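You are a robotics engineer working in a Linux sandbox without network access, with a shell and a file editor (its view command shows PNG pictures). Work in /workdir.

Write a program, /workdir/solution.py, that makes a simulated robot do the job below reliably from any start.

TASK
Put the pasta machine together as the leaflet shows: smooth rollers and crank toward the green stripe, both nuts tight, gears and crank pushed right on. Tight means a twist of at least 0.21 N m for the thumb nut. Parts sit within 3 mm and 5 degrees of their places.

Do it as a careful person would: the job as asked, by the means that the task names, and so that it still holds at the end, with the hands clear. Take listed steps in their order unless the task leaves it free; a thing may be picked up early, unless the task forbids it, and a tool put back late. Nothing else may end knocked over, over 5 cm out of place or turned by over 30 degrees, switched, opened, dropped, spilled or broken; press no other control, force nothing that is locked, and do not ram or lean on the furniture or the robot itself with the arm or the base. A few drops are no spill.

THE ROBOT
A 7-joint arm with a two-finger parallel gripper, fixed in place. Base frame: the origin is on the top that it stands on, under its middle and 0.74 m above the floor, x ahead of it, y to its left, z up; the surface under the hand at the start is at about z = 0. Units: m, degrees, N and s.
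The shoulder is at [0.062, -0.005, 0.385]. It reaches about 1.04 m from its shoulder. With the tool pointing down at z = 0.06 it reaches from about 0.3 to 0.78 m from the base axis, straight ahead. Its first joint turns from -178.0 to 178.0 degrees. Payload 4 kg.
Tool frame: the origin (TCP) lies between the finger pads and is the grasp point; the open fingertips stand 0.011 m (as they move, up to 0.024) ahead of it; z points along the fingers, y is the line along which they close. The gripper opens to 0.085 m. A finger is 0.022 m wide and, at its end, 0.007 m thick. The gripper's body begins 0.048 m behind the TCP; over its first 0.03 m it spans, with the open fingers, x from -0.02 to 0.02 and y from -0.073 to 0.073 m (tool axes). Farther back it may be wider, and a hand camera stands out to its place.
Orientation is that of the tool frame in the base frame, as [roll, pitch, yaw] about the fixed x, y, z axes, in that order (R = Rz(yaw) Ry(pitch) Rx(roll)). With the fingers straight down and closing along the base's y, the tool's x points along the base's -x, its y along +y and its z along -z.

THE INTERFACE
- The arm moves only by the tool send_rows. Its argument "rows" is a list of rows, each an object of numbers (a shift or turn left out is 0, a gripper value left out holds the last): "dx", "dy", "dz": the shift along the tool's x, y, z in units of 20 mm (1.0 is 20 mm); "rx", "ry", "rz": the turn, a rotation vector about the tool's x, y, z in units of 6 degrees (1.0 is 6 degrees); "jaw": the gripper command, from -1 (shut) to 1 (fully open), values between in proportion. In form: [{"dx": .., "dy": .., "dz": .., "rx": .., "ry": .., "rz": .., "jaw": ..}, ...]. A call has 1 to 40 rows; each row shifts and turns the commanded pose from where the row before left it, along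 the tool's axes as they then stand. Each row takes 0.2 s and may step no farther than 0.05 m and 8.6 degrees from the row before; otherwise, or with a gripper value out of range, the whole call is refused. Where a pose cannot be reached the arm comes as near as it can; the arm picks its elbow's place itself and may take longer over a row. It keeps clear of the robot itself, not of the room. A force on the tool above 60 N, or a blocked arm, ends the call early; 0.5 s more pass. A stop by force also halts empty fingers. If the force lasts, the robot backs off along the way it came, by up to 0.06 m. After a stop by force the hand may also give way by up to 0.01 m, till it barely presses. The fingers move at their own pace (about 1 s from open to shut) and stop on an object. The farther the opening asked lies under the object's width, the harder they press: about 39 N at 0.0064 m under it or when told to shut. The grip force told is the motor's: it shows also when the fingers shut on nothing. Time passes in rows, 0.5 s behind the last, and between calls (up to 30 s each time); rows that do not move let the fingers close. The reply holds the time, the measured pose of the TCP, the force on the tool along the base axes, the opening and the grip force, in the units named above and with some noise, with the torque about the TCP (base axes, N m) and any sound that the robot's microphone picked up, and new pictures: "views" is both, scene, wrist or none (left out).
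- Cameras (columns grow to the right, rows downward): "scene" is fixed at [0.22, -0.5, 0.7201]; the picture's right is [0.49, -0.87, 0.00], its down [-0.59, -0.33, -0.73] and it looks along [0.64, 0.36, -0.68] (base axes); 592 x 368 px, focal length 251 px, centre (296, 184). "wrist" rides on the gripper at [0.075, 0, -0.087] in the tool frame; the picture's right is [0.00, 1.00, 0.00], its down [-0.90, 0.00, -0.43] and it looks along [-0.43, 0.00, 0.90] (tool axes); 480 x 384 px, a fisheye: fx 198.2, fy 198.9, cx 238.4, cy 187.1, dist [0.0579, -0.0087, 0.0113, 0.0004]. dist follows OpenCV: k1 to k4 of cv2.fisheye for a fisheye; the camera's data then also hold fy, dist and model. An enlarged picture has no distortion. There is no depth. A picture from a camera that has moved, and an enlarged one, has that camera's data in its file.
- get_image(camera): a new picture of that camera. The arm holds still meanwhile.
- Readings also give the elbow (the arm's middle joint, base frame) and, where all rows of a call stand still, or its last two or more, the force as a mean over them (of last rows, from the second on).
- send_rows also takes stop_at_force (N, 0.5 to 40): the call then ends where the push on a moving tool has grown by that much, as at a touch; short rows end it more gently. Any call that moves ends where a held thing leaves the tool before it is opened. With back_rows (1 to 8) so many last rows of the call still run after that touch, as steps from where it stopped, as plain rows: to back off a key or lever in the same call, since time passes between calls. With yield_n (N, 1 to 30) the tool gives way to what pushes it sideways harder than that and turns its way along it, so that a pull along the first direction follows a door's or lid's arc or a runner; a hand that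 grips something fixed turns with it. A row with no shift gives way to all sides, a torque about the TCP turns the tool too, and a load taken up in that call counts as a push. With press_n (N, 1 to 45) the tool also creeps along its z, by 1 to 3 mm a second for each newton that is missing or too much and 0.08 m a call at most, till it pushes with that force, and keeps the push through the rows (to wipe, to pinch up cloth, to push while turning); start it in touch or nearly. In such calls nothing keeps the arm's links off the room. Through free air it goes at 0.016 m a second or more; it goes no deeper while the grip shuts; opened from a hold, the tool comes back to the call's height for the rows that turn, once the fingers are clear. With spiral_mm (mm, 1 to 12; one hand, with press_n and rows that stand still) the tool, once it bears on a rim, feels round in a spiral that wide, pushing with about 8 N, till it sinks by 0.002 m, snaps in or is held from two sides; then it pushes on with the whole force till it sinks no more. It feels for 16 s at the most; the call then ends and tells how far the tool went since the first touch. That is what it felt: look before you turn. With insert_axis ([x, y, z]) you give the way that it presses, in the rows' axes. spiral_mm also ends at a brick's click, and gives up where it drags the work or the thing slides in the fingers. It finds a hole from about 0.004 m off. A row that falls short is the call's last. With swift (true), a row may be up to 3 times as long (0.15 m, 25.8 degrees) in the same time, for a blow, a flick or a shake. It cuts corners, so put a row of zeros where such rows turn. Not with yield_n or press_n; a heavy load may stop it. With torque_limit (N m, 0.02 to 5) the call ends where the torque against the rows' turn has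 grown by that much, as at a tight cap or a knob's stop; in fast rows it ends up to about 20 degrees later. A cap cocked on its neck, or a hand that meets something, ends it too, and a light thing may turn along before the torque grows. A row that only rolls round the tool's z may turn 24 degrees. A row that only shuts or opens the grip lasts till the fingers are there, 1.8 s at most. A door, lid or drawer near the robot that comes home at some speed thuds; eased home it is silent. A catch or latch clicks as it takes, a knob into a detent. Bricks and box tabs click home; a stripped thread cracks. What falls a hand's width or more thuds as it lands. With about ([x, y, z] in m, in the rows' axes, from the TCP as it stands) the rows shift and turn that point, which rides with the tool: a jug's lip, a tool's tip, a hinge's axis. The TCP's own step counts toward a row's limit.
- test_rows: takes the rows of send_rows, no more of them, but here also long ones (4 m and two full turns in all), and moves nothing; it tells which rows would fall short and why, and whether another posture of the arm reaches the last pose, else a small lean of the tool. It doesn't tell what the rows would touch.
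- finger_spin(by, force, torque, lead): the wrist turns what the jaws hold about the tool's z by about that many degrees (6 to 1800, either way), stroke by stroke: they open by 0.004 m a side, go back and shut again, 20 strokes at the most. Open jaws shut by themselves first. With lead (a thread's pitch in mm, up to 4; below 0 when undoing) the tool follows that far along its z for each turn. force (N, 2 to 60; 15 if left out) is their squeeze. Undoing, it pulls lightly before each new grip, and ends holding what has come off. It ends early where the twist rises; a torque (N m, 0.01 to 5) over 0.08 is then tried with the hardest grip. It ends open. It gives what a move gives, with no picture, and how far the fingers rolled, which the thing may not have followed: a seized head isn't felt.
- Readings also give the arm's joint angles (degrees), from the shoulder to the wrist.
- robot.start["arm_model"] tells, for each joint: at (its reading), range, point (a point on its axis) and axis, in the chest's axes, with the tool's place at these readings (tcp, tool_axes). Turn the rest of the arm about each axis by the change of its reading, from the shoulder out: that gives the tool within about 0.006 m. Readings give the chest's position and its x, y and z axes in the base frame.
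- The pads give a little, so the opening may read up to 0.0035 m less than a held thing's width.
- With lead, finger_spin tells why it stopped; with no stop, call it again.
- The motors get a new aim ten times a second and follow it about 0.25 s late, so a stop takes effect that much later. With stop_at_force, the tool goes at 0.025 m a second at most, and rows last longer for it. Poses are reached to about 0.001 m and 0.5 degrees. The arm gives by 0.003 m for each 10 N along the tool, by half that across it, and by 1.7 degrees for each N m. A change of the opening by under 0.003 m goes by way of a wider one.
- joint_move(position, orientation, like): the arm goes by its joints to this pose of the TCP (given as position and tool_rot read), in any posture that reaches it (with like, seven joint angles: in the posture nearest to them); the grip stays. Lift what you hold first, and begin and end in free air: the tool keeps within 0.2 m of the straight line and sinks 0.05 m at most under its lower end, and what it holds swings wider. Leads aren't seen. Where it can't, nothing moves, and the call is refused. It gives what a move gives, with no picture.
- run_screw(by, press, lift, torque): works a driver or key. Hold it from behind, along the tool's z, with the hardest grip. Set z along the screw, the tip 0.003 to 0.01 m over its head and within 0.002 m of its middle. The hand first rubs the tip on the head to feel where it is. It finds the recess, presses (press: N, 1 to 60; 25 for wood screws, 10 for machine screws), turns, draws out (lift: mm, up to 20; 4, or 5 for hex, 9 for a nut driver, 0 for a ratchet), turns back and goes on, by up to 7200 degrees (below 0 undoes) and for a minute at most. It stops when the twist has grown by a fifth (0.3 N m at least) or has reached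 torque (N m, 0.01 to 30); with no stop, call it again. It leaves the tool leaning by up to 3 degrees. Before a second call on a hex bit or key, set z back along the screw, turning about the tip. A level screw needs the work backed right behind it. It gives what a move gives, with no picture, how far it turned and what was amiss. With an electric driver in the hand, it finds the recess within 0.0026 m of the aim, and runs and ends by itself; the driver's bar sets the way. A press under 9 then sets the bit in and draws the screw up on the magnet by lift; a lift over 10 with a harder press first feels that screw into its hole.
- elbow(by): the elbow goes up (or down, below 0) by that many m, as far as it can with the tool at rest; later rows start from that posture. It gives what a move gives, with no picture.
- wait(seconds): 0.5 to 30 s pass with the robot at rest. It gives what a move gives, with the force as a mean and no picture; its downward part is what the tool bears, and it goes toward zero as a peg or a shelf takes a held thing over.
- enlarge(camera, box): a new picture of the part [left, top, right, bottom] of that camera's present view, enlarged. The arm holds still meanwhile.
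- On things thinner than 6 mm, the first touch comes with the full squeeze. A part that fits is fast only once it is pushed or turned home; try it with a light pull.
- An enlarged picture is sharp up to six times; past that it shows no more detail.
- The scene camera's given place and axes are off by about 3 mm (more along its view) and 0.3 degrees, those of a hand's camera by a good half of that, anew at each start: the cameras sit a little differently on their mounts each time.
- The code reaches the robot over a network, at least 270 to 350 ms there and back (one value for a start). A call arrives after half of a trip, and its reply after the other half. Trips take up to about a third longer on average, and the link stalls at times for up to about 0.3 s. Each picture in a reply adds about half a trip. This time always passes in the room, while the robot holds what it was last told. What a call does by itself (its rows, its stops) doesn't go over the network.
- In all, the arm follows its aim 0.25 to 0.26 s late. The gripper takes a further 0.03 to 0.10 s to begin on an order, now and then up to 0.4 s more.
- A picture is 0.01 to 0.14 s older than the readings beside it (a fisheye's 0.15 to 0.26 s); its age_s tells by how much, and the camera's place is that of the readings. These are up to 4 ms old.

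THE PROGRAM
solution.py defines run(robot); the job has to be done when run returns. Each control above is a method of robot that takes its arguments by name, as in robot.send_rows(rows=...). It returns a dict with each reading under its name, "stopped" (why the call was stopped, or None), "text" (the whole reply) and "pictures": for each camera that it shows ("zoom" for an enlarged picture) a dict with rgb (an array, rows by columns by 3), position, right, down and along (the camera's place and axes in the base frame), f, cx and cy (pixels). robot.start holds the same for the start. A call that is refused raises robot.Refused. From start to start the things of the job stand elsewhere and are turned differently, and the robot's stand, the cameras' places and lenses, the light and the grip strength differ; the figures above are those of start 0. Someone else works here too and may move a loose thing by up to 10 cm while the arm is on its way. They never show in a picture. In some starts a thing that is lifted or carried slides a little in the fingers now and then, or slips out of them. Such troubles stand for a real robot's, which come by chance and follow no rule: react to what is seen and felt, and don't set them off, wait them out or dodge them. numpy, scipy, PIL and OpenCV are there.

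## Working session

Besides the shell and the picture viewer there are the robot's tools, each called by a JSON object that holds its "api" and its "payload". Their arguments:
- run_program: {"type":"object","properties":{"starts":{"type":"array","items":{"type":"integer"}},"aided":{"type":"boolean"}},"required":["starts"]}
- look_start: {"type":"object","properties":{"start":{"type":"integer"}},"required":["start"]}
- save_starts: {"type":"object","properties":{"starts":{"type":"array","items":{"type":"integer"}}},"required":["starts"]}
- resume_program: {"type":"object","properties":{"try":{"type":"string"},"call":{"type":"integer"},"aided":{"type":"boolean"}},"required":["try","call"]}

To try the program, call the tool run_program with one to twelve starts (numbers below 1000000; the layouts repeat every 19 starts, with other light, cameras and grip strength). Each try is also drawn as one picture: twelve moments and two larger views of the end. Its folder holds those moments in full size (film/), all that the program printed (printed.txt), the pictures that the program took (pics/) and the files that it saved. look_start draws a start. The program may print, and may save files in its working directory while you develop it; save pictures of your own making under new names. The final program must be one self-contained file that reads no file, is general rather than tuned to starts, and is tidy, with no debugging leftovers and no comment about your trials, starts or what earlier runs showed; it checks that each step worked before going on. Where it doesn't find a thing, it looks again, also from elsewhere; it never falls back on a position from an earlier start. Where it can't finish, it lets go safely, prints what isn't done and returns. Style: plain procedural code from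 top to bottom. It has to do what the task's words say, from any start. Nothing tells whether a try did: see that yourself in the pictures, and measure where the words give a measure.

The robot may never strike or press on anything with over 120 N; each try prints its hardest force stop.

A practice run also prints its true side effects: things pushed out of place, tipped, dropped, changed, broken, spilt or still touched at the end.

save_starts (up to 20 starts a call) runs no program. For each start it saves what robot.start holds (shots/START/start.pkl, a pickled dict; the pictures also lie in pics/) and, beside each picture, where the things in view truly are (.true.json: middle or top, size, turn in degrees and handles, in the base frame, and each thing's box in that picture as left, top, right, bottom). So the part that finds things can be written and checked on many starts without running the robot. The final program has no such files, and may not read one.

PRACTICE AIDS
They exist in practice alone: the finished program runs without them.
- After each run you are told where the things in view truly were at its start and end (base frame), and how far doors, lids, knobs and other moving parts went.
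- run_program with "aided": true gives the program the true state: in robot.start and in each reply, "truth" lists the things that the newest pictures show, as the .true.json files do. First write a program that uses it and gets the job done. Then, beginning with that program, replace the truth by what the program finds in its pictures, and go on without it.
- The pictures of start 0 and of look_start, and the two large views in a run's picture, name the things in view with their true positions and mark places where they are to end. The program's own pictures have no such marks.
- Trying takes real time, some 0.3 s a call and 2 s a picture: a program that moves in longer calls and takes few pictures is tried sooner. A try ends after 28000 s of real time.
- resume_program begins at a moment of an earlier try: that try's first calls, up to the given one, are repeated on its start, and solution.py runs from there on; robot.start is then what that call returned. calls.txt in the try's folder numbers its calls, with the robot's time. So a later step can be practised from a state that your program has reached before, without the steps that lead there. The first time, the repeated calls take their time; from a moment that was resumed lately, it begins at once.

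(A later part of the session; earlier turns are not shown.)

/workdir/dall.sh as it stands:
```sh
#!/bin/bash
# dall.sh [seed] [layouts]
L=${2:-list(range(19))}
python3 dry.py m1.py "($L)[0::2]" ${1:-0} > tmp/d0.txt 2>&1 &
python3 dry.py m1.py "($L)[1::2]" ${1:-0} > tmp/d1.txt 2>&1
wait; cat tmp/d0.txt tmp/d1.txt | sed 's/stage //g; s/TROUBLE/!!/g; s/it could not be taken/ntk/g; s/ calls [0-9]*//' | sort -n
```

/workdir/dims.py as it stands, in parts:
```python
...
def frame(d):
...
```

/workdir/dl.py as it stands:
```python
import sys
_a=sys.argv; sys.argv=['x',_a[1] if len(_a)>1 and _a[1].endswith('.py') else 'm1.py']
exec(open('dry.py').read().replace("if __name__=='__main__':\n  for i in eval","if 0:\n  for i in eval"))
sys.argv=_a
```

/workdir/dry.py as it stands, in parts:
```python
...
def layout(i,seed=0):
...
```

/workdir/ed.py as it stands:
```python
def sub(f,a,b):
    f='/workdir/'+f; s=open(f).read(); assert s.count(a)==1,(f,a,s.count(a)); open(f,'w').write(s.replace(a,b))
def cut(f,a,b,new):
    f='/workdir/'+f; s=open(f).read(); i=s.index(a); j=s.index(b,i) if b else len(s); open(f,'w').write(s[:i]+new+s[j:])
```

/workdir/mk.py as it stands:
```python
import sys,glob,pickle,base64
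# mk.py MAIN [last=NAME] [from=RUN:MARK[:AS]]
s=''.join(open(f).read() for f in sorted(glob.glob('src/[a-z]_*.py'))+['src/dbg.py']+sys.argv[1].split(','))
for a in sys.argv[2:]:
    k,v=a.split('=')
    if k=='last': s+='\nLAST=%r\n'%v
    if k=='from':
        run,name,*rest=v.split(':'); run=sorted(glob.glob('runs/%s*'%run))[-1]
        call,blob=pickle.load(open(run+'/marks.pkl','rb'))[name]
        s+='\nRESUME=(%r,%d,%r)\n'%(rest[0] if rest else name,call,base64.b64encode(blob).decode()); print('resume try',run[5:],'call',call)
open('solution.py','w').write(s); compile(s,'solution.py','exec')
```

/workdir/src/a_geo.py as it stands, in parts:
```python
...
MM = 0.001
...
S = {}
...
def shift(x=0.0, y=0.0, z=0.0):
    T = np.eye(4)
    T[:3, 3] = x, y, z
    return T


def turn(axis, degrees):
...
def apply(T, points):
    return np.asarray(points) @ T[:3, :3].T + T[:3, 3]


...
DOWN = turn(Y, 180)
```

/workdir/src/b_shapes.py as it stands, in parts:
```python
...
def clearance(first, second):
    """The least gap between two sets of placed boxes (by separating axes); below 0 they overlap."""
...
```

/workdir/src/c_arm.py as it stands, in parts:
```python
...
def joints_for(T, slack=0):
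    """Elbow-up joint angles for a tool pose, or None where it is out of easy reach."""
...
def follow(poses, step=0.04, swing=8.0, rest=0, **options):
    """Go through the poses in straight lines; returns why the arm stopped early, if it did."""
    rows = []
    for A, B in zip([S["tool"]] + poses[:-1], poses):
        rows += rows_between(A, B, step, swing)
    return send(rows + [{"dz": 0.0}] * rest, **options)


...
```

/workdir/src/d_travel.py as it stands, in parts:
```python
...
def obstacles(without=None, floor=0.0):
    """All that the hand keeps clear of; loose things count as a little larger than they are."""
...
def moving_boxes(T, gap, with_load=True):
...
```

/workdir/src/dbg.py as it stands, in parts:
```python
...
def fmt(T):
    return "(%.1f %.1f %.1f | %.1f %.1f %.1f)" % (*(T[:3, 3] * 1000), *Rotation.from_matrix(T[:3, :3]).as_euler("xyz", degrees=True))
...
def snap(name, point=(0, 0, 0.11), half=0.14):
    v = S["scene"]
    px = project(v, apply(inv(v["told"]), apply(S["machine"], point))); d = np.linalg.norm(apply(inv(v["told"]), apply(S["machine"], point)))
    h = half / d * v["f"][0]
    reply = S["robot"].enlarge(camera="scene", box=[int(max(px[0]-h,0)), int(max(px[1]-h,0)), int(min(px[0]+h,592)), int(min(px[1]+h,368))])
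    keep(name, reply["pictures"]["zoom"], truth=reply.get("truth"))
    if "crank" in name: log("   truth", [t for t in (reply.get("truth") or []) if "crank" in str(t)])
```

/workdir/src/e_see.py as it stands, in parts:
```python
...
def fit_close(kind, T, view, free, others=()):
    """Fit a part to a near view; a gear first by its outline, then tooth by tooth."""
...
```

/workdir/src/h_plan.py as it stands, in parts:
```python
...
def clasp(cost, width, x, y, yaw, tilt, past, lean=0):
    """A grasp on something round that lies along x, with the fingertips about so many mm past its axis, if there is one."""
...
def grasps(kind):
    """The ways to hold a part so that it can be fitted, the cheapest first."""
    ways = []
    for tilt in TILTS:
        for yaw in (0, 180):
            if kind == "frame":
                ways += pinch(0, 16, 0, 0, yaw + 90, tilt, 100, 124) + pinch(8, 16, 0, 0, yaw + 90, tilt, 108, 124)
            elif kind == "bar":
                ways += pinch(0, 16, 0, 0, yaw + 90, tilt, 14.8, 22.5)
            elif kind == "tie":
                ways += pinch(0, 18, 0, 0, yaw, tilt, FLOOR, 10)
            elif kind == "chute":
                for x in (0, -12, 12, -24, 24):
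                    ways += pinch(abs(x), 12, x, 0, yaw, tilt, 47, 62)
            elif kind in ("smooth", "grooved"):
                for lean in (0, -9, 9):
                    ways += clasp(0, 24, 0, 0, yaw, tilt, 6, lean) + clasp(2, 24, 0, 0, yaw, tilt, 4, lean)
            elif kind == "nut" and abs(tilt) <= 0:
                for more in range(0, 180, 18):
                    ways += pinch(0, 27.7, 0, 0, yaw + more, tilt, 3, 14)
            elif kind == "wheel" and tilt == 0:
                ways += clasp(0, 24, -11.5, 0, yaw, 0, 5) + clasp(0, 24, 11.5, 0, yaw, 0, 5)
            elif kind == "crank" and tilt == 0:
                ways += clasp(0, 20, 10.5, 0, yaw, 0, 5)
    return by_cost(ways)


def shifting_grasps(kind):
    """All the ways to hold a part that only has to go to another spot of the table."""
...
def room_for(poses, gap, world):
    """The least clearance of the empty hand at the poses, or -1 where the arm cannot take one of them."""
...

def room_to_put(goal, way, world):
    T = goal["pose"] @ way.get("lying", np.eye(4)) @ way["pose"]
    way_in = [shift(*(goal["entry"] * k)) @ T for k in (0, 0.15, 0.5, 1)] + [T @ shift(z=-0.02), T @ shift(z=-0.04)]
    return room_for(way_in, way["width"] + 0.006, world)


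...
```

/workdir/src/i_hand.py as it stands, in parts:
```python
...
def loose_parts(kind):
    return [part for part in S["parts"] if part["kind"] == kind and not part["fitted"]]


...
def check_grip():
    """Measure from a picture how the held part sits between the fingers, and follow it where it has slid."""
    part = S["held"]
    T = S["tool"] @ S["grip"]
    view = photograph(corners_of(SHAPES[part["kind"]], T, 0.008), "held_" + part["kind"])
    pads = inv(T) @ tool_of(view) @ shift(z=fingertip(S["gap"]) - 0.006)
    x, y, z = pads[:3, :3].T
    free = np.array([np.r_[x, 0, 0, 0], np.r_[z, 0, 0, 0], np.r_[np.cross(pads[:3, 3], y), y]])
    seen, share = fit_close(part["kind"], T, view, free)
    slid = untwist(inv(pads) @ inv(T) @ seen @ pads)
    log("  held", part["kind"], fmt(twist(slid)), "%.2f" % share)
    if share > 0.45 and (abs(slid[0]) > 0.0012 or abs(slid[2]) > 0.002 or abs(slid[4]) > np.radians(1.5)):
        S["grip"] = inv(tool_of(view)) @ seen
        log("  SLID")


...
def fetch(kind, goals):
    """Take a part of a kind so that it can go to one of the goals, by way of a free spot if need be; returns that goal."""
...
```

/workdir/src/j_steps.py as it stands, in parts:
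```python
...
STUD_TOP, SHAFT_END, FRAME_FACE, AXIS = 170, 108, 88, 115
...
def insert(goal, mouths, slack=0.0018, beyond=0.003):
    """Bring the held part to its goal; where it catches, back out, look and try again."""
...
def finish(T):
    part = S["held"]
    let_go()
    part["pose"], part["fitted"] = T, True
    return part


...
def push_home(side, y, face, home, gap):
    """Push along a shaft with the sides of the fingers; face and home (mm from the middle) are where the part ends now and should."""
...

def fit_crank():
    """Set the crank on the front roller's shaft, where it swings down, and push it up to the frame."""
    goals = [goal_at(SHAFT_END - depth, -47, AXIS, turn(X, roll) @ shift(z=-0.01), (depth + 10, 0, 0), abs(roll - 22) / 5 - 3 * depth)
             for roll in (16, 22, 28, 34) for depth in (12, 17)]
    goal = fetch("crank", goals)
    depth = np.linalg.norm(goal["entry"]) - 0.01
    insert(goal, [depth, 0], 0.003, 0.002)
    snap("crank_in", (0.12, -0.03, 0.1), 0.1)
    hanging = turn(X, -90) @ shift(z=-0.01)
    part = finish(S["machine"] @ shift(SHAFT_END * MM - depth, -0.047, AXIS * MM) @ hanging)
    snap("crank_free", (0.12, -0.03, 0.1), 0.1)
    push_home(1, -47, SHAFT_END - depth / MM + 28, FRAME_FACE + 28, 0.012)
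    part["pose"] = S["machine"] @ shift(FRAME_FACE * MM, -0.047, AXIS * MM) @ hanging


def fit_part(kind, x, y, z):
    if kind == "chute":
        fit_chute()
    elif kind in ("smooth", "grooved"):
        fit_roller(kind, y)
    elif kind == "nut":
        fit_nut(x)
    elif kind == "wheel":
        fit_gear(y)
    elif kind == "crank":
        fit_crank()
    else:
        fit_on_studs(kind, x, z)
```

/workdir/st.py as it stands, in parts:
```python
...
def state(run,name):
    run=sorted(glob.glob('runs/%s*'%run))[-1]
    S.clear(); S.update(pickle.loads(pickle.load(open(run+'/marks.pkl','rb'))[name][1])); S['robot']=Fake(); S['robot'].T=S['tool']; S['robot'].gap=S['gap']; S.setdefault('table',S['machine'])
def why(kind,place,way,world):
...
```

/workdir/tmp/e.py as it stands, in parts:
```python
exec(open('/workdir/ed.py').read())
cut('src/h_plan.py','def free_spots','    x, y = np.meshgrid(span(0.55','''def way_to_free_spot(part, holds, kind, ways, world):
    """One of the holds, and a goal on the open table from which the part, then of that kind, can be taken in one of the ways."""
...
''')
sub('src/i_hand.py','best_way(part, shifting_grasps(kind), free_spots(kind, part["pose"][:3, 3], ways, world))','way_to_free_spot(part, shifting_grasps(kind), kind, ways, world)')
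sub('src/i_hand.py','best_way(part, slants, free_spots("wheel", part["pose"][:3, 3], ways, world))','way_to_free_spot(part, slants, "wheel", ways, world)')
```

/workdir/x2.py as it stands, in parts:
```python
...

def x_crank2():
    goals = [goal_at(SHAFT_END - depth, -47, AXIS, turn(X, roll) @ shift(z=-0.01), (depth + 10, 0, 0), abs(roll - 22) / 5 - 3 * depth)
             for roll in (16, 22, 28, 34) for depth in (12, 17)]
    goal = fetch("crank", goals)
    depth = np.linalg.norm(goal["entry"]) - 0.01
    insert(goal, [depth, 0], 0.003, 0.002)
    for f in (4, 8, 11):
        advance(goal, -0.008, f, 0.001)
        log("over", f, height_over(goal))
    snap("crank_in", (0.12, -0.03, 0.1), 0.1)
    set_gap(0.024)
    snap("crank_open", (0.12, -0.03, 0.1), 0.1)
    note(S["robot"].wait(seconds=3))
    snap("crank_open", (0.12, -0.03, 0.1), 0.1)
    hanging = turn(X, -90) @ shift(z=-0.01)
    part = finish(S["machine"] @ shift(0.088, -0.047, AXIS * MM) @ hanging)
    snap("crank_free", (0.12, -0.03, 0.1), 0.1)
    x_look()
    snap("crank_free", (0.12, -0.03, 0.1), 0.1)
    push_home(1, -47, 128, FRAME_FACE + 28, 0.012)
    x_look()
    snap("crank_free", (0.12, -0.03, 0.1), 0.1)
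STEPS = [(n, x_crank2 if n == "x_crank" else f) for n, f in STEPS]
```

View /workdir/tmp/a.png

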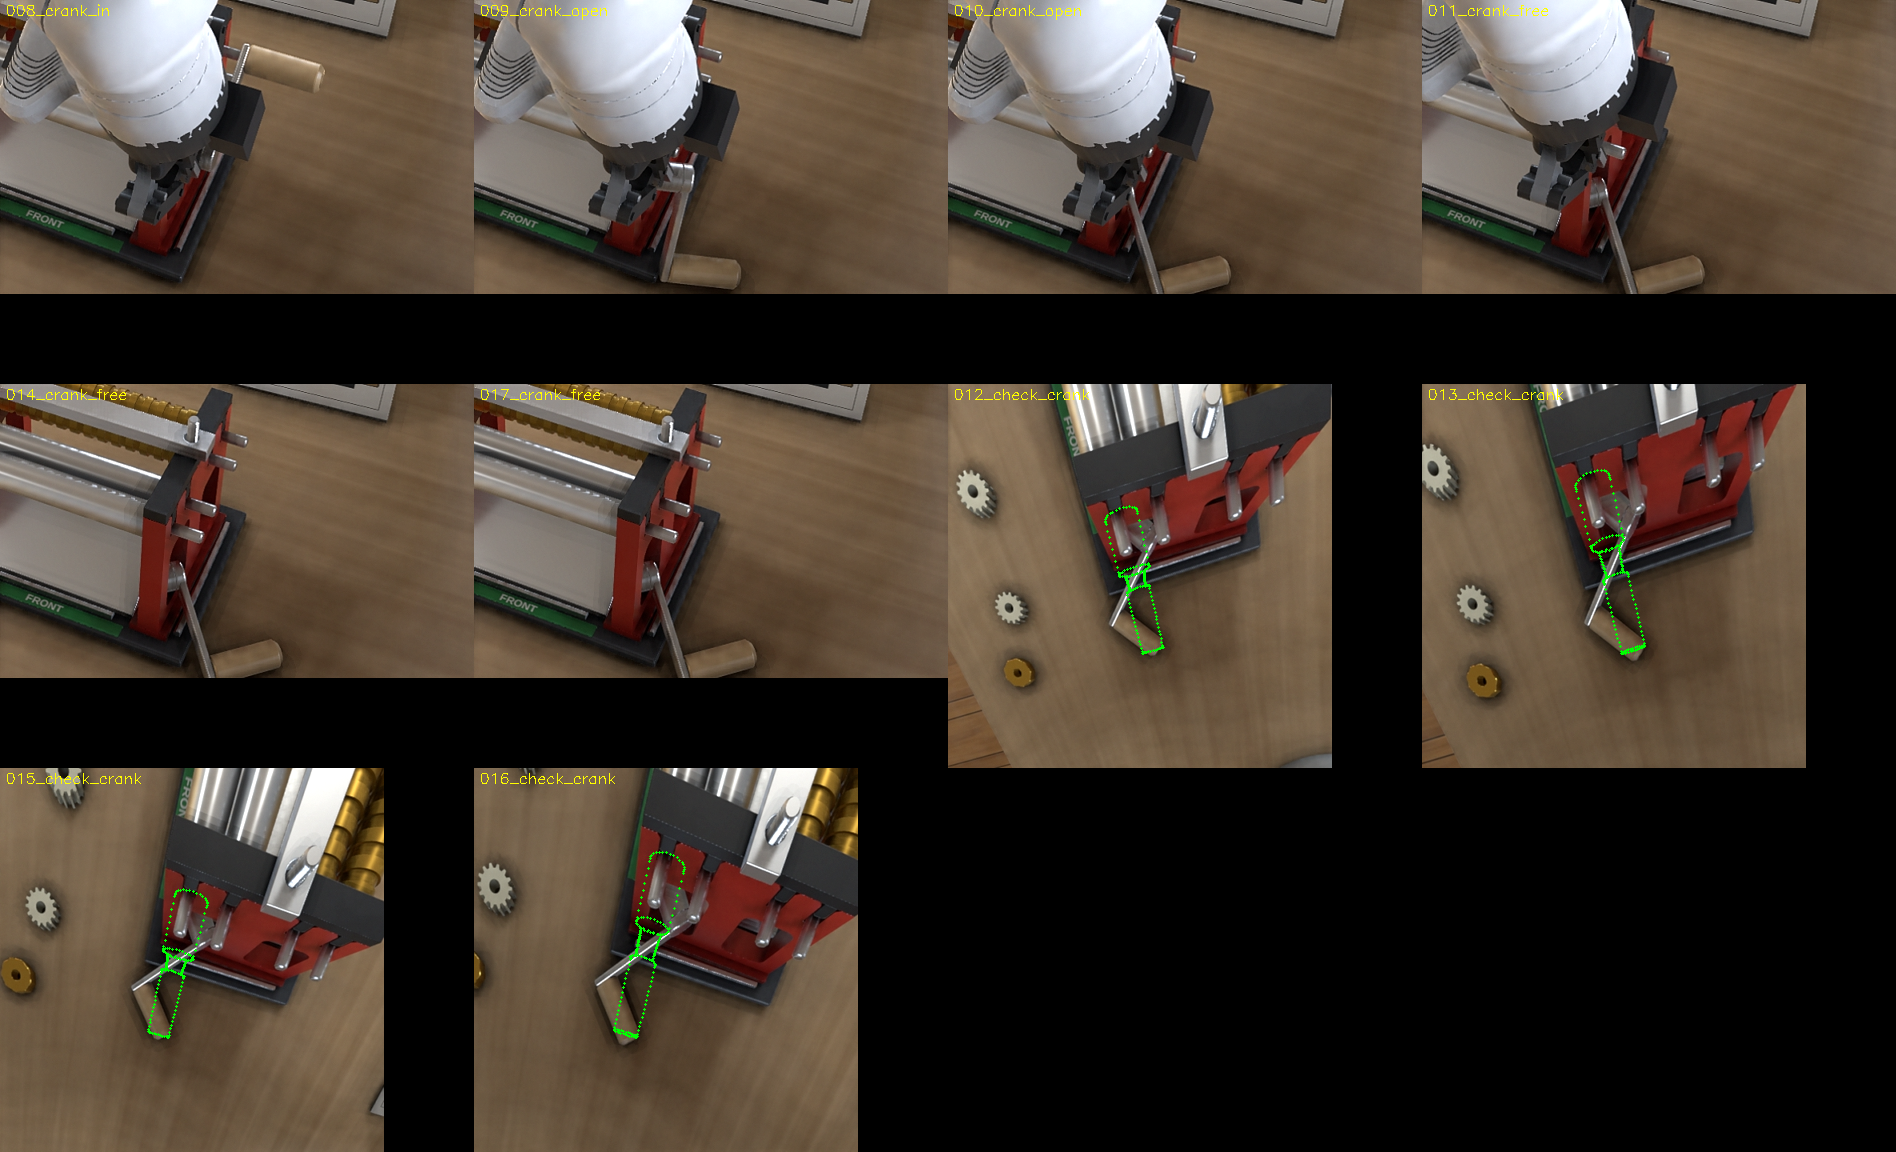

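```bash
cd /workdir
python3 - <<'EOF'
exec(open('/workdir/ed.py').read())
sub('src/h_plan.py','''            elif kind == "crank" and tilt == 0:
                ways += clasp(0, 20, 10.5, 0, yaw, 0, 5)''','''            elif kind == "crank" and abs(tilt) <= 20:
                ways += clasp(0, 20, 62, 70, yaw, tilt, 6)''')
sub('src/h_plan.py','elif kind == "nut" and abs(tilt) <= 0:','elif kind == "nut" and tilt == 0:')
sub('src/h_plan.py','''    way_in = [shift(*(goal["entry"] * k)) @ T for k in (0, 0.15, 0.5, 1)] + [T @ shift(z=-0.02), T @ shift(z=-0.04)]
    return room_for(way_in, way["width"] + 0.006, world)''','''    way = [shift(*(goal["entry"] * k)) @ T for k in (1, 0.5, 0.15, 0)] + [shift(*move) @ T for move in goal.get("onward", [])[::3]]
    return room_for(way + [way[-1] @ shift(z=-0.02), way[-1] @ shift(z=-0.04)], hold["width"] + 0.006, world)''')
sub('src/h_plan.py','''def room_to_put(goal, way, world):
    T = goal["pose"] @ way.get("lying", np.eye(4)) @ way["pose"]''','''def room_to_put(goal, hold, world):
    T = goal["pose"] @ hold.get("lying", np.eye(4)) @ hold["pose"]''')
sub('src/i_hand.py','''    seen, share = fit_close(part["kind"], T, view, free)
''','''    if part["kind"] == "crank":
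        free = np.vstack([free, np.r_[np.cross([0, 0.07, 0.01], X), X]])
    seen, share = fit_close(part["kind"], T, view, free)
''')
sub('src/i_hand.py','''    if share > 0.45 and (abs(slid[0]) > 0.0012 or abs(slid[2]) > 0.002 or abs(slid[4]) > np.radians(1.5)):''','''    if share > 0.45 and (abs(slid[0]) > 0.0012 or abs(slid[2]) > 0.002 or np.linalg.norm(slid[3:]) > np.radians(1.5)):''')
cut('src/j_steps.py','def fit_crank','def fit_part','''def crank_at(x, roll):
    return S["machine"] @ shift(x * MM, -0.047, AXIS * MM) @ turn(X, roll) @ shift(z=-0.01)


def fit_crank():
    """Set the crank on the front roller's shaft, lead it down by its handle, then push it up to the frame."""
    goals = []
    for roll in (0, -15, -30, -45):
        handle = np.array([apply(crank_at(91, angle), (0, 0.07, 0.01)) for angle in np.linspace(roll, -90, 13)])
        goals.append({"pose": crank_at(91, roll), "cost": abs(roll + 20) / 5, "entry": S["machine"][:3, 0] * 0.027,
                      "onward": handle - handle[0]})
    goal = fetch("crank", goals)
    insert(goal, [0.017, 0], 0.003, 0.002)
    snap("crank_in", (0.12, -0.03, 0.1), 0.1)
    start = S["tool"]
    for k in range(0, 12, 3):
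        follow([shift(*move) @ start for move in goal["onward"][k + 1:k + 4]], step=0.004, stop_at_force=15)
    snap("crank_down", (0.12, -0.03, 0.1), 0.1)
    part = finish(crank_at(91, -90))
    snap("crank_free", (0.12, -0.03, 0.1), 0.1)
    push_home(1, -47, FRAME_FACE + 38, FRAME_FACE + 28, 0.012)
    snap("crank_home", (0.12, -0.03, 0.1), 0.1)
    part["pose"] = crank_at(FRAME_FACE, -90)


''')
cut('x2.py','\ndef x_crank2',None,'')
EOF
./dall.sh; python3 mk.py m1.py,x2.py from=012_start13:end:x_off last=x_look
```

```text
0 cpu 12 sim 872 chute: chute None; bar; drag-105 | crank: crank None; SURVEY; !! ntk
1 cpu 13 sim 991 chute: chute | roller1: tie | nut1: nut | crank: crank
2 cpu 16 sim 994 roller4: grooved | nut2: nut | crank: crank
3 cpu 11 sim 906 roller1: tie
4 cpu 12 sim 917 nut1: nut | nut2: nut
5 cpu 11 sim 967 nut1: nut | crank: crank
6 cpu 13 sim 957 roller1: tie | nut1: nut
7 cpu 10 sim 899 chute: chute None; drag45 | roller4: bar
8 cpu 12 sim 922 nut1: nut
9 cpu 14 sim 954 roller1: tie | nut1: nut
10 cpu 20 sim 1012 chute: chute | roller1: tie | roller4: grooved | crank: crank
11 cpu 24 sim 1074 chute: chute | roller4: grooved | roller4 slow 10 | nut1: nut | crank: crank
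12 cpu 17 sim 1034 chute: chute | roller1: tie | roller4: grooved | crank: crank
13 cpu 13 sim 831 roller1: tie | crank: crank None; SURVEY; !! ntk
14 cpu 14 sim 947 chute: chute None; drag-75 | roller1: tie | roller2: smooth
15 cpu 11 sim 894 chute: chute
16 cpu 10 sim 884 nut1: nut
17 cpu 15 sim 1047 chute: chute | roller1: tie | roller4: grooved | crank: crank
18 cpu 16 sim 1076 chute: chute | roller1: tie | roller4: grooved | nut2: nut | crank: crank
resume try 012_start13 call 319
```

```bash
cd /workdir; cat > tmp/t.py <<'EOF'
exec(open('st.py').read())
for i in (0,13):
    layout(i)
    for n,s in STEPS[1:-1]: s()
    p=loose_parts('crank')[0]; world=obstacles(p)
    print(i,fmt(S['machine']),Counter(why('crank',p['pose'],w,world) for w in shifting_grasps('crank')).most_common(30))
    for roll in (0, -15, -30, -45):
        handle = np.array([apply(crank_at(91, angle), (0, 0.07, 0.01)) for angle in np.linspace(roll, -90, 13)])
        g={"pose": crank_at(91, roll), "cost": abs(roll + 20) / 5, "entry": S["machine"][:3, 0] * 0.027, "onward": handle - handle[0]}
        for w in grasps('crank'):
            T=g['pose']@w['pose']; way=[shift(*g['entry'])@T,T,shift(*g['onward'][-1])@T]
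            print(roll,fmt(w['pose']@DOWN),'%.4f'%room_to_put(g,w,world),[None if joints_for(U,40) is None else np.round(joints_for(U,40))[[3,4,5,6]].astype(int).tolist() for U in way],['%.3f'%clearance(moving_boxes(U,0.026,False),world) for U in way])
EOF
python3 tmp/t.py 2>&1 | cut -c1-200
```

```text
0 (470.5 -95.5 0.0 | 0.0 0.0 135.0) [('ik', 78), ('j7', 34), ('j45', 14), ('ok', 13), ('j4', 11), ('j14', 8), ('h11-w0@[400 265 -50]', 7), ('own', 5), ('h12-w6@[80  0 89]', 5), ('j456', 4), ('j145', 4
0 (62.0 70.0 28.5 | 0.0 -0.0 0.0) -1.0000 [[139, 0, 11, -48], [136, 0, 14, -44], [127, 0, 8, -53]] ['0.040', '0.030', '0.001']
0 (62.0 70.0 28.5 | 0.0 -0.0 180.0) -1.0000 [[139, 0, 11, 132], [136, 0, 14, 136], [127, 0, 8, 127]] ['0.040', '0.030', '0.002']
0 (65.3 70.0 28.6 | 0.0 10.0 0.0) -1.0000 [[146, 92, 9, -150], [143, 81, 8, -134], [133, 109, 9, -170]] ['0.040', '0.033', '0.015']
0 (58.7 70.0 28.6 | 0.0 10.0 180.0) -0.0110 [[132, -16, 24, 155], [128, -13, 27, 155], [121, -20, 21, 153]] ['0.037', '0.029', '-0.008']
0 (58.7 70.0 28.6 | 0.0 -10.0 0.0) -0.0082 [[132, -16, 24, -25], [128, -13, 27, -25], [121, -20, 21, -27]] ['0.029', '0.029', '-0.003']
0 (65.3 70.0 28.6 | 0.0 -10.0 180.0) -1.0000 [[146, 92, 9, 30], [143, 81, 8, 46], [133, 109, 9, 10]] ['0.040', '0.033', '0.021']
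0 (68.6 70.0 28.4 | 0.0 20.0 0.0) -1.0000 [[150, 117, 21, 171], [149, 118, 21, 176], [137, 120, 22, 168]] ['0.040', '0.033', '0.018']
0 (55.4 70.0 28.4 | 0.0 20.0 180.0) -1.0000 [[125, -19, 37, 162], [120, -17, 40, 162], [113, -23, 35, 160]] ['0.023', '0.018', '-0.013']
0 (55.4 70.0 28.4 | 0.0 -20.0 0.0) -0.0042 [[125, -19, 37, -18], [120, -17, 40, -18], [113, -23, 35, -20]] ['0.013', '0.018', '-0.021']
0 (68.6 70.0 28.4 | 0.0 -20.0 180.0) -1.0000 [[150, 117, 21, -9], [149, 118, 21, -4], [137, 120, 22, -12]] ['0.040', '0.033', '0.037']
-15 (62.0 70.0 28.5 | 0.0 -0.0 0.0) -1.0000 [[150, -138, 19, 106], [146, -124, 16, 95], [139, -144, 19, 102]] ['0.034', '0.025', '-0.014']
-15 (62.0 70.0 28.5 | 0.0 -0.0 180.0) -1.0000 [[150, -138, 19, -74], [146, -124, 16, -85], [139, -144, 19, -78]] ['0.036', '0.025', '0.002']
-15 (65.3 70.0 28.6 | 0.0 10.0 0.0) -1.0000 [None, None, None] ['0.037', '0.035', '-0.014']
-15 (58.7 70.0 28.6 | 0.0 10.0 180.0) -0.0175 [[141, -75, 18, -130], [137, -62, 20, -142], [131, -84, 18, -131]] ['0.025', '0.021', '-0.020']
-15 (58.7 70.0 28.6 | 0.0 -10.0 0.0) -0.0073 [[141, -75, 18, 50], [137, -62, 20, 38], [131, -84, 18, 49]] ['0.015', '0.020', '-0.007']
-15 (65.3 70.0 28.6 | 0.0 -10.0 180.0) -1.0000 [None, None, None] ['0.037', '0.035', '0.021']
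-15 (68.6 70.0 28.4 | 0.0 20.0 0.0) -1.0000 [None, None, None] ['-0.002', '0.017', '0.001']
-15 (55.4 70.0 28.4 | 0.0 20.0 180.0) -1.0000 [[132, -46, 30, -156], [127, -40, 33, -160], [121, -52, 29, -158]] ['0.011', '0.011', '-0.030']
-15 (55.4 70.0 28.4 | 0.0 -20.0 0.0) -0.0137 [[132, -46, 30, 24], [127, -40, 33, 20], [121, -52, 29, 22]] ['0.009', '0.012', '-0.030']
-15 (68.6 70.0 28.4 | 0.0 -20.0 180.0) -1.0000 [None, None, None] ['-0.002', '0.017', '0.032']
-30 (62.0 70.0 28.5 | 0.0 -0.0 0.0) -1.0000 [None, [151, -130, 39, 123], [146, -140, 44, 119]] ['0.021', '0.021', '-0.019']
-30 (62.0 70.0 28.5 | 0.0 -0.0 180.0) -1.0000 [None, [151, -130, 39, -57], [146, -140, 44, -61]] ['0.029', '0.023', '0.001']
-30 (65.3 70.0 28.6 | 0.0 10.0 0.0) -1.0000 [None, None, None] ['-0.009', '0.018', '-0.014']
-30 (58.7 70.0 28.6 | 0.0 10.0 180.0) -1.0000 [[145, -104, 32, -81], [141, -93, 31, -92], [137, -109, 33, -88]] ['0.017', '0.012', '-0.021']
-30 (58.7 70.0 28.6 | 0.0 -10.0 0.0) -1.0000 [[145, -104, 32, 99], [141, -93, 31, 88], [137, -109, 33, 92]] ['0.004', '0.008', '-0.014']
-30 (65.3 70.0 28.6 | 0.0 -10.0 180.0) -1.0000 [None, None, None] ['-0.009', '0.018', '0.008']
-30 (68.6 70.0 28.4 | 0.0 20.0 0.0) -1.0000 [None, None, None] ['-0.052', '-0.033', '0.001']
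-30 (55.4 70.0 28.4 | 0.0 20.0 180.0) -0.0019 [[135, -70, 34, -114], [130, -63, 36, -122], [126, -76, 35, -119]] ['0.003', '0.001', '-0.031']
-30 (55.4 70.0 28.4 | 0.0 -20.0 0.0) -0.0104 [[135, -70, 34, 66], [130, -63, 36, 58], [126, -76, 35, 61]] ['-0.010', '-0.002', '-0.031']
-30 (68.6 70.0 28.4 | 0.0 -20.0 180.0) -1.0000 [None, None, None] ['-0.052', '-0.033', '0.010']
-45 (62.0 70.0 28.5 | 0.0 -0.0 0.0) -1.0000 [None, [149, -118, 53, 136], [147, -127, 61, 132]] ['0.003', '0.003', '-0.019']
-45 (62.0 70.0 28.5 | 0.0 -0.0 180.0) -1.0000 [None, [149, -118, 53, -44], [147, -127, 61, -48]] ['0.021', '0.008', '-0.012']
-45 (65.3 70.0 28.6 | 0.0 10.0 0.0) -1.0000 [None, None, None] ['-0.008', '0.016', '-0.015']
-45 (58.7 70.0 28.6 | 0.0 10.0 180.0) -1.0000 [[143, -101, 45, -62], [139, -94, 44, -72], [137, -105, 48, -70]] ['0.017', '-0.006', '-0.024']
-45 (58.7 70.0 28.6 | 0.0 -10.0 0.0) -1.0000 [[143, -101, 45, 118], [139, -94, 44, 108], [137, -105, 48, 110]] ['-0.009', '-0.003', '-0.031']
-45 (65.3 70.0 28.6 | 0.0 -10.0 180.0) -1.0000 [None, None, None] ['-0.008', '0.019', '0.007']
-45 (68.6 70.0 28.4 | 0.0 20.0 0.0) -1.0000 [None, None, None] ['-0.069', '-0.044', '-0.034']
-45 (55.4 70.0 28.4 | 0.0 20.0 180.0) -0.0036 [[133, -76, 43, -90], [129, -71, 45, -98], [127, -81, 46, -95]] ['-0.004', '-0.015', '-0.029']
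-45 (55.4 70.0 28.4 | 0.0 -20.0 0.0) -0.0228 [[133, -76, 43, 90], [129, -71, 45, 82], [127, -81, 46, 85]] ['-0.023', '-0.023', '-0.029']
-45 (68.6 70.0 28.4 | 0.0 -20.0 180.0) -1.0000 [None, None, None] ['-0.069', '-0.044', '-0.034']
13 (450.0 115.0 0.0 | 0.0 0.0 180.0) [('ik', 80), ('j7', 28), ('j45', 16), ('j4', 16), ('h11-w0@[450 115 -50]', 9), ('h12-w6@[80  0 89]', 8), ('j6', 6), ('j46', 6), ('h1-w1@[435  68  51]', 6), ('j14',
0 (62.0 70.0 28.5 | 0.0 -0.0 0.0) -1.0000 [[146, 0, 6, -24], [142, 0, 9, -21], None] ['0.040', '0.030', '0.001']
0 (62.0 70.0 28.5 | 0.0 -0.0 180.0) -1.0000 [[146, 0, 6, 156], [142, 0, 9, 159], None] ['0.040', '0.030', '0.002']
0 (65.3 70.0 28.6 | 0.0 10.0 0.0) -1.0000 [None, [151, 154, 10, 179], [145, 160, 20, 157]] ['0.040', '0.033', '0.015']
0 (58.7 70.0 28.6 | 0.0 10.0 180.0) -1.0000 [[137, -9, 22, 169], [132, -7, 25, 169], [128, -18, 16, 168]] ['0.037', '0.029', '-0.008']
0 (58.7 70.0 28.6 | 0.0 -10.0 0.0) -0.0082 [[137, -9, 22, -11], [132, -7, 25, -11], [128, -18, 16, -12]] ['0.029', '0.029', '-0.003']
0 (65.3 70.0 28.6 | 0.0 -10.0 180.0) -1.0000 [None, [151, 154, 10, -1], [145, 160, 20, -23]] ['0.033', '0.033', '0.021']
0 (68.6 70.0 28.4 | 0.0 20.0 0.0) -1.0000 [None, None, [152, 155, 40, 149]] ['-0.008', '0.011', '0.018']
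0 (55.4 70.0 28.4 | 0.0 20.0 180.0) -1.0000 [[128, -9, 36, 172], [123, -8, 39, 172], [119, -16, 32, 170]] ['0.023', '0.018', '-0.013']
0 (55.4 70.0 28.4 | 0.0 -20.0 0.0) -0.0042 [[128, -9, 36, -8], [123, -8, 39, -8], [119, -16, 32, -10]] ['0.013', '0.018', '-0.021']
0 (68.6 70.0 28.4 | 0.0 -20.0 180.0) -1.0000 [None, None, [152, 155, 40, -31]] ['-0.008', '0.011', '0.037']
-15 (62.0 70.0 28.5 | 0.0 -0.0 0.0) -1.0000 [[151, -116, 17, 114], [146, -97, 15, 95], [144, -137, 21, 120]] ['0.034', '0.025', '-0.014']
-15 (62.0 70.0 28.5 | 0.0 -0.0 180.0) -1.0000 [[151, -116, 17, -66], [146, -97, 15, -85], [144, -137, 21, -60]] ['0.036', '0.025', '0.002']
-15 (65.3 70.0 28.6 | 0.0 10.0 0.0) -1.0000 [None, None, None] ['0.040', '0.035', '-0.014']
-15 (58.7 70.0 28.6 | 0.0 10.0 180.0) -0.0175 [[140, -51, 20, -131], [136, -42, 23, -139], [134, -73, 18, -121]] ['0.025', '0.021', '-0.020']
-15 (58.7 70.0 28.6 | 0.0 -10.0 0.0) -0.0073 [[140, -51, 20, 49], [136, -42, 23, 41], [134, -73, 18, 59]] ['0.015', '0.020', '-0.007']
-15 (65.3 70.0 28.6 | 0.0 -10.0 180.0) -1.0000 [None, None, None] ['0.033', '0.035', '0.021']
-15 (68.6 70.0 28.4 | 0.0 20.0 0.0) -1.0000 [None, None, None] ['-0.017', '0.010', '0.001']
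-15 (55.4 70.0 28.4 | 0.0 20.0 180.0) -0.0103 [[130, -29, 33, -153], [125, -26, 36, -156], [123, -39, 30, -152]] ['0.011', '0.011', '-0.030']
-15 (55.4 70.0 28.4 | 0.0 -20.0 0.0) -0.0137 [[130, -29, 33, 27], [125, -26, 36, 24], [123, -39, 30, 28]] ['0.009', '0.012', '-0.030']
-15 (68.6 70.0 28.4 | 0.0 -20.0 180.0) -1.0000 [None, None, None] ['-0.017', '0.010', '0.010']
-30 (62.0 70.0 28.5 | 0.0 -0.0 0.0) -1.0000 [[149, -105, 30, 126], [144, -96, 29, 113], [145, -121, 36, 127]] ['0.021', '0.021', '-0.019']
-30 (62.0 70.0 28.5 | 0.0 -0.0 180.0) -1.0000 [[149, -105, 30, -54], [144, -96, 29, -67], [145, -121, 36, -53]] ['0.029', '0.023', '0.001']
-30 (65.3 70.0 28.6 | 0.0 10.0 0.0) -1.0000 [None, None, None] ['0.038', '0.034', '-0.014']
-30 (58.7 70.0 28.6 | 0.0 10.0 180.0) -0.0064 [[139, -67, 29, -96], [134, -60, 31, -105], [135, -84, 30, -92]] ['0.017', '0.012', '-0.021']
-30 (58.7 70.0 28.6 | 0.0 -10.0 0.0) -0.0026 [[139, -67, 29, 84], [134, -60, 31, 75], [135, -84, 30, 88]] ['0.004', '0.008', '-0.014']
-30 (65.3 70.0 28.6 | 0.0 -10.0 180.0) -1.0000 [None, None, None] ['0.033', '0.035', '0.008']
-30 (68.6 70.0 28.4 | 0.0 20.0 0.0) -1.0000 [None, None, None] ['-0.017', '0.010', '0.001']
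-30 (55.4 70.0 28.4 | 0.0 20.0 180.0) -0.0019 [[129, -43, 37, -123], [124, -40, 40, -128], [124, -54, 36, -122]] ['0.003', '0.001', '-0.031']
-30 (55.4 70.0 28.4 | 0.0 -20.0 0.0) -0.0104 [[129, -43, 37, 57], [124, -40, 40, 52], [124, -54, 36, 58]] ['-0.010', '-0.002', '-0.031']
-30 (68.6 70.0 28.4 | 0.0 -20.0 180.0) -1.0000 [None, None, None] ['-0.017', '0.010', '0.010']
-45 (62.0 70.0 28.5 | 0.0 -0.0 0.0) -1.0000 [[142, -87, 38, 125], [138, -83, 40, 116], [140, -100, 44, 127]] ['0.003', '0.003', '-0.019']
-45 (62.0 70.0 28.5 | 0.0 -0.0 180.0) -1.0000 [[142, -87, 38, -55], [138, -83, 40, -64], [140, -100, 44, -53]] ['0.013', '0.008', '-0.012']
-45 (65.3 70.0 28.6 | 0.0 10.0 0.0) -1.0000 [[151, -109, 44, 157], [147, -105, 45, 146], [149, -120, 55, 154]] ['0.011', '0.012', '-0.015']
-45 (58.7 70.0 28.6 | 0.0 10.0 180.0) -0.0058 [[134, -65, 39, -84], [129, -61, 42, -90], [131, -76, 41, -82]] ['0.017', '-0.006', '-0.024']
-45 (58.7 70.0 28.6 | 0.0 -10.0 0.0) -0.0086 [[134, -65, 39, 96], [129, -61, 42, 90], [131, -76, 41, 98]] ['-0.009', '-0.003', '-0.031']
-45 (65.3 70.0 28.6 | 0.0 -10.0 180.0) -1.0000 [[151, -109, 44, -23], [147, -105, 45, -34], [149, -120, 55, -26]] ['0.011', '0.012', '0.007']
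-45 (68.6 70.0 28.4 | 0.0 20.0 0.0) -1.0000 [None, None, None] ['0.004', '0.028', '0.003']
-45 (55.4 70.0 28.4 | 0.0 20.0 180.0) -0.0036 [[125, -47, 45, -105], [120, -46, 49, -109], [121, -56, 46, -105]] ['-0.004', '-0.015', '-0.029']
-45 (55.4 70.0 28.4 | 0.0 -20.0 0.0) -0.0228 [[125, -47, 45, 75], [120, -46, 49, 71], [121, -56, 46, 75]] ['-0.023', '-0.023', '-0.029']
-45 (68.6 70.0 28.4 | 0.0 -20.0 180.0) -1.0000 [None, None, None] ['0.000', '0.027', '0.010']
```

```bash
cd /workdir; python3 - <<'EOF'
exec(open('/workdir/ed.py').read())
sub('src/j_steps.py','for roll in (0, -15, -30, -45):','for roll in (30, 20, 10, 0, -10):')
sub('src/j_steps.py','abs(roll + 20) / 5','abs(roll) / 5')
sub('tmp/t.py','(0, -15, -30, -45)','(30,20,10)')
sub('tmp/t.py','for i in (0,13)','for i in (0,13,9,1)')
sub('tmp/t.py',"            print(roll,","            if room_to_put(g,w,world)>0: print(roll,")
EOF
python3 tmp/t.py 2>&1 | cut -c1-170
```

```text
0 (470.5 -95.5 0.0 | 0.0 0.0 135.0) [('ik', 78), ('j7', 34), ('j45', 14), ('ok', 13), ('j4', 11), ('j14', 8), ('h11-w0@[400 265 -50]', 7), ('own', 5), ('h12-w6@[80  0 89]
30 (62.0 70.0 28.5 | 0.0 -0.0 180.0) 0.0080 [[113, 15, 57, 104], [110, 17, 58, 106], [99, 16, 53, 103]] ['0.040', '0.034', '0.009']
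30 (65.3 70.0 28.6 | 0.0 10.0 0.0) 0.0110 [[117, 23, 53, -88], [116, 25, 53, -86], [104, 26, 49, -90]] ['0.040', '0.037', '0.028']
30 (65.3 70.0 28.6 | 0.0 -10.0 180.0) 0.0246 [[117, 23, 53, 92], [116, 25, 53, 94], [104, 26, 49, 90]] ['0.040', '0.037', '0.027']
30 (68.6 70.0 28.4 | 0.0 20.0 0.0) 0.0271 [[121, 33, 51, -102], [120, 35, 51, -100], [108, 36, 47, -105]] ['0.040', '0.035', '0.028']
30 (68.6 70.0 28.4 | 0.0 -20.0 180.0) 0.0280 [[121, 33, 51, 78], [120, 35, 51, 80], [108, 36, 47, 75]] ['0.040', '0.035', '0.028']
20 (62.0 70.0 28.5 | 0.0 -0.0 180.0) 0.0028 [[122, 14, 43, 107], [119, 16, 44, 110], [109, 15, 38, 105]] ['0.040', '0.034', '0.008']
20 (65.3 70.0 28.6 | 0.0 10.0 0.0) 0.0119 [[127, 27, 39, -91], [125, 29, 39, -88], [114, 30, 34, -95]] ['0.040', '0.033', '0.015']
20 (65.3 70.0 28.6 | 0.0 -10.0 180.0) 0.0209 [[127, 27, 39, 89], [125, 29, 39, 92], [114, 30, 34, 85]] ['0.040', '0.033', '0.027']
20 (68.6 70.0 28.4 | 0.0 20.0 0.0) 0.0280 [[131, 41, 38, -112], [130, 44, 38, -110], [118, 47, 34, -117]] ['0.040', '0.033', '0.031']
20 (68.6 70.0 28.4 | 0.0 -20.0 180.0) 0.0306 [[131, 41, 38, 68], [130, 44, 38, 70], [118, 47, 34, 63]] ['0.040', '0.033', '0.031']
10 (62.0 70.0 28.5 | 0.0 -0.0 0.0) 0.0003 [[131, 12, 27, -67], [128, 13, 29, -63], [119, 13, 23, -71]] ['0.040', '0.032', '0.000']
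10 (62.0 70.0 28.5 | 0.0 -0.0 180.0) 0.0023 [[131, 12, 27, 113], [128, 13, 29, 117], [119, 13, 23, 109]] ['0.040', '0.032', '0.008']
10 (65.3 70.0 28.6 | 0.0 10.0 0.0) 0.0084 [[136, 36, 23, -99], [134, 36, 23, -94], [124, 43, 19, -107]] ['0.040', '0.033', '0.014']
10 (65.3 70.0 28.6 | 0.0 -10.0 180.0) 0.0206 [[136, 36, 23, 81], [134, 36, 23, 86], [124, 43, 19, 73]] ['0.040', '0.033', '0.021']
10 (68.6 70.0 28.4 | 0.0 20.0 0.0) 0.0146 [[141, 62, 25, -135], [139, 65, 25, -131], [128, 72, 23, -143]] ['0.040', '0.033', '0.030']
10 (55.4 70.0 28.4 | 0.0 -20.0 0.0) 0.0010 [[118, -8, 46, -36], [114, -7, 49, -35], [105, -11, 44, -38]] ['0.021', '0.020', '-0.016']
10 (68.6 70.0 28.4 | 0.0 -20.0 180.0) 0.0330 [[141, 62, 25, 45], [139, 65, 25, 49], [128, 72, 23, 37]] ['0.040', '0.033', '0.034']
13 (450.0 115.0 0.0 | 0.0 0.0 180.0) [('ik', 80), ('j7', 28), ('j45', 16), ('j4', 16), ('h11-w0@[450 115 -50]', 9), ('h12-w6@[80  0 89]', 8), ('j6', 6), ('j46', 6), ('h1-
30 (62.0 70.0 28.5 | 0.0 -0.0 180.0) 0.0080 [[127, 26, 46, 106], [124, 27, 47, 109], [115, 27, 40, 101]] ['0.040', '0.034', '0.009']
30 (65.3 70.0 28.6 | 0.0 10.0 0.0) 0.0110 [[133, 37, 41, -91], [131, 39, 42, -88], [121, 42, 36, -99]] ['0.040', '0.037', '0.028']
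30 (65.3 70.0 28.6 | 0.0 -10.0 180.0) 0.0246 [[133, 37, 41, 89], [131, 39, 42, 92], [121, 42, 36, 81]] ['0.040', '0.037', '0.027']
30 (68.6 70.0 28.4 | 0.0 20.0 0.0) 0.0271 [[139, 50, 39, -112], [137, 53, 40, -110], [126, 58, 35, -122]] ['0.040', '0.035', '0.028']
30 (68.6 70.0 28.4 | 0.0 -20.0 180.0) 0.0280 [[139, 50, 39, 68], [137, 53, 40, 70], [126, 58, 35, 58]] ['0.040', '0.035', '0.028']
20 (62.0 70.0 28.5 | 0.0 -0.0 180.0) 0.0028 [[134, 26, 33, 111], [131, 27, 35, 114], [123, 29, 27, 102]] ['0.040', '0.034', '0.008']
20 (65.3 70.0 28.6 | 0.0 10.0 0.0) 0.0119 [[141, 47, 28, -97], [138, 47, 29, -92], [129, 57, 23, -111]] ['0.040', '0.033', '0.015']
20 (65.3 70.0 28.6 | 0.0 -10.0 180.0) 0.0209 [[141, 47, 28, 83], [138, 47, 29, 88], [129, 57, 23, 69]] ['0.040', '0.033', '0.027']
10 (62.0 70.0 28.5 | 0.0 -0.0 0.0) 0.0003 [[141, 25, 19, -60], [137, 23, 22, -55], [130, 33, 13, -76]] ['0.040', '0.032', '0.000']
10 (62.0 70.0 28.5 | 0.0 -0.0 180.0) 0.0023 [[141, 25, 19, 120], [137, 23, 22, 125], [130, 33, 13, 104]] ['0.040', '0.032', '0.008']
10 (55.4 70.0 28.4 | 0.0 -20.0 0.0) 0.0010 [[124, 1, 42, -27], [119, 1, 46, -26], [114, -4, 38, -30]] ['0.021', '0.020', '-0.016']
9 (450.0 315.0 0.0 | 0.0 0.0 180.0) [('j7', 39), ('ik', 36), ('j1', 22), ('ok', 16), ('j17', 14), ('h7-w1@[435 268  51]', 11), ('j56', 8), ('j5', 8), ('h11-w0@[450 315 -5
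30 (62.0 70.0 28.5 | 0.0 -0.0 180.0) 0.0080 [[93, 13, 69, 107], [90, 14, 70, 109], [77, 13, 68, 106]] ['0.040', '0.034', '0.009']
30 (65.3 70.0 28.6 | 0.0 10.0 0.0) 0.0110 [[98, 21, 64, -83], [96, 22, 65, -80], [83, 21, 63, -83]] ['0.040', '0.037', '0.028']
30 (65.3 70.0 28.6 | 0.0 -10.0 180.0) 0.0246 [[98, 21, 64, 97], [96, 22, 65, 100], [83, 21, 63, 97]] ['0.040', '0.037', '0.027']
30 (68.6 70.0 28.4 | 0.0 20.0 0.0) 0.0271 [[103, 30, 61, -94], [101, 31, 61, -91], [87, 31, 59, -94]] ['0.040', '0.035', '0.028']
30 (68.6 70.0 28.4 | 0.0 -20.0 180.0) 0.0280 [[103, 30, 61, 86], [101, 31, 61, 89], [87, 31, 59, 86]] ['0.040', '0.035', '0.028']
20 (62.0 70.0 28.5 | 0.0 -0.0 180.0) 0.0028 [[103, 11, 54, 109], [101, 12, 55, 112], [89, 11, 53, 108]] ['0.040', '0.034', '0.008']
20 (65.3 70.0 28.6 | 0.0 10.0 0.0) 0.0119 [[108, 22, 49, -84], [106, 23, 50, -82], [94, 22, 48, -85]] ['0.040', '0.033', '0.015']
20 (65.3 70.0 28.6 | 0.0 -10.0 180.0) 0.0209 [[108, 22, 49, 96], [106, 23, 50, 98], [94, 22, 48, 95]] ['0.040', '0.033', '0.027']
20 (68.6 70.0 28.4 | 0.0 20.0 0.0) 0.0280 [[113, 34, 47, -100], [111, 35, 47, -98], [98, 35, 45, -101]] ['0.040', '0.033', '0.031']
20 (68.6 70.0 28.4 | 0.0 -20.0 180.0) 0.0306 [[113, 34, 47, 80], [111, 35, 47, 82], [98, 35, 45, 79]] ['0.040', '0.033', '0.031']
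10 (62.0 70.0 28.5 | 0.0 -0.0 0.0) 0.0003 [[113, 8, 39, -66], [111, 9, 40, -63], [100, 8, 37, -67]] ['0.040', '0.032', '0.000']
10 (62.0 70.0 28.5 | 0.0 -0.0 180.0) 0.0023 [[113, 8, 39, 114], [111, 9, 40, 117], [100, 8, 37, 113]] ['0.040', '0.032', '0.008']
10 (65.3 70.0 28.6 | 0.0 10.0 0.0) 0.0084 [[119, 24, 34, -87], [116, 24, 34, -83], [105, 25, 32, -88]] ['0.040', '0.033', '0.014']
10 (65.3 70.0 28.6 | 0.0 -10.0 180.0) 0.0206 [[119, 24, 34, 93], [116, 24, 34, 97], [105, 25, 32, 92]] ['0.040', '0.033', '0.021']
10 (68.6 70.0 28.4 | 0.0 20.0 0.0) 0.0146 [[123, 44, 33, -112], [121, 45, 32, -109], [109, 46, 31, -114]] ['0.040', '0.033', '0.030']
10 (55.4 70.0 28.4 | 0.0 -20.0 0.0) 0.0010 [[101, -10, 57, -42], [97, -8, 59, -41], [86, -11, 57, -44]] ['0.021', '0.020', '-0.016']
10 (68.6 70.0 28.4 | 0.0 -20.0 180.0) 0.0330 [[123, 44, 33, 68], [121, 45, 32, 71], [109, 46, 31, 66]] ['0.040', '0.033', '0.034']
1 (470.5 95.5 0.0 | 0.0 0.0 45.0) [('ik', 96), ('ok', 43), ('j5', 14), ('own', 12), ('j4', 12), ('j57', 4), ('h14-w13@[  0 369 234]', 4), ('j7', 3), ('h14-w12@[  0 359 19
30 (62.0 70.0 28.5 | 0.0 -0.0 180.0) 0.0080 [[54, -25, 82, 42], [61, -24, 79, 45], [48, -23, 79, 49]] ['0.040', '0.034', '0.009']
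20 (62.0 70.0 28.5 | 0.0 -0.0 180.0) 0.0028 [[64, -18, 70, 38], [70, -18, 67, 41], [60, -17, 66, 46]] ['0.040', '0.034', '0.008']
20 (65.3 70.0 28.6 | 0.0 10.0 0.0) 0.0119 [[47, -13, 86, -148], [56, -12, 82, -145], [43, -11, 82, -141]] ['0.040', '0.033', '0.015']
20 (65.3 70.0 28.6 | 0.0 -10.0 180.0) 0.0209 [[47, -13, 86, 32], [56, -12, 82, 35], [43, -11, 82, 39]] ['0.040', '0.033', '0.027']
10 (62.0 70.0 28.5 | 0.0 -0.0 0.0) 0.0003 [[71, -10, 59, -149], [78, -11, 56, -147], [70, -10, 54, -141]] ['0.040', '0.032', '0.000']
10 (62.0 70.0 28.5 | 0.0 -0.0 180.0) 0.0023 [[71, -10, 59, 31], [78, -11, 56, 33], [70, -10, 54, 39]] ['0.040', '0.032', '0.008']
10 (65.3 70.0 28.6 | 0.0 10.0 0.0) 0.0084 [[56, -5, 76, -154], [64, -5, 72, -153], [55, -4, 70, -148]] ['0.040', '0.033', '0.014']
10 (65.3 70.0 28.6 | 0.0 -10.0 180.0) 0.0206 [[56, -5, 76, 26], [64, -5, 72, 27], [55, -4, 70, 32]] ['0.040', '0.033', '0.021']
10 (68.6 70.0 28.4 | 0.0 20.0 0.0) 0.0146 [[36, -2, 95, -157], [47, -1, 89, -156], [34, 1, 90, -151]] ['0.040', '0.033', '0.030']
10 (55.4 70.0 28.4 | 0.0 -20.0 0.0) 0.0010 [[96, -38, 31, -119], [101, -41, 29, -114], [92, -45, 29, -103]] ['0.021', '0.020', '-0.016']
10 (68.6 70.0 28.4 | 0.0 -20.0 180.0) 0.0330 [[36, -2, 95, 23], [47, -1, 89, 24], [34, 1, 90, 29]] ['0.040', '0.033', '0.034']
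```

```bash
cd /workdir; python3 - <<'EOF'
exec(open('/workdir/ed.py').read())
sub('src/h_plan.py','''            elif kind == "crank" and abs(tilt) <= 20:
                ways += clasp(0, 20, 62, 70, yaw, tilt, 6)''','''            elif kind == "crank" and (-tilt if yaw else tilt) in (0, 10, 20):
                ways += clasp(0 if tilt else 18, 20, 60, 70, yaw, tilt, 6)''')
EOF
python3 mk.py m1.py,x2.py from=012_start13:end:x_off last=x_look; (./dall.sh > tmp/dall.txt &) 
```

```text
resume try 012_start13 call 319
```

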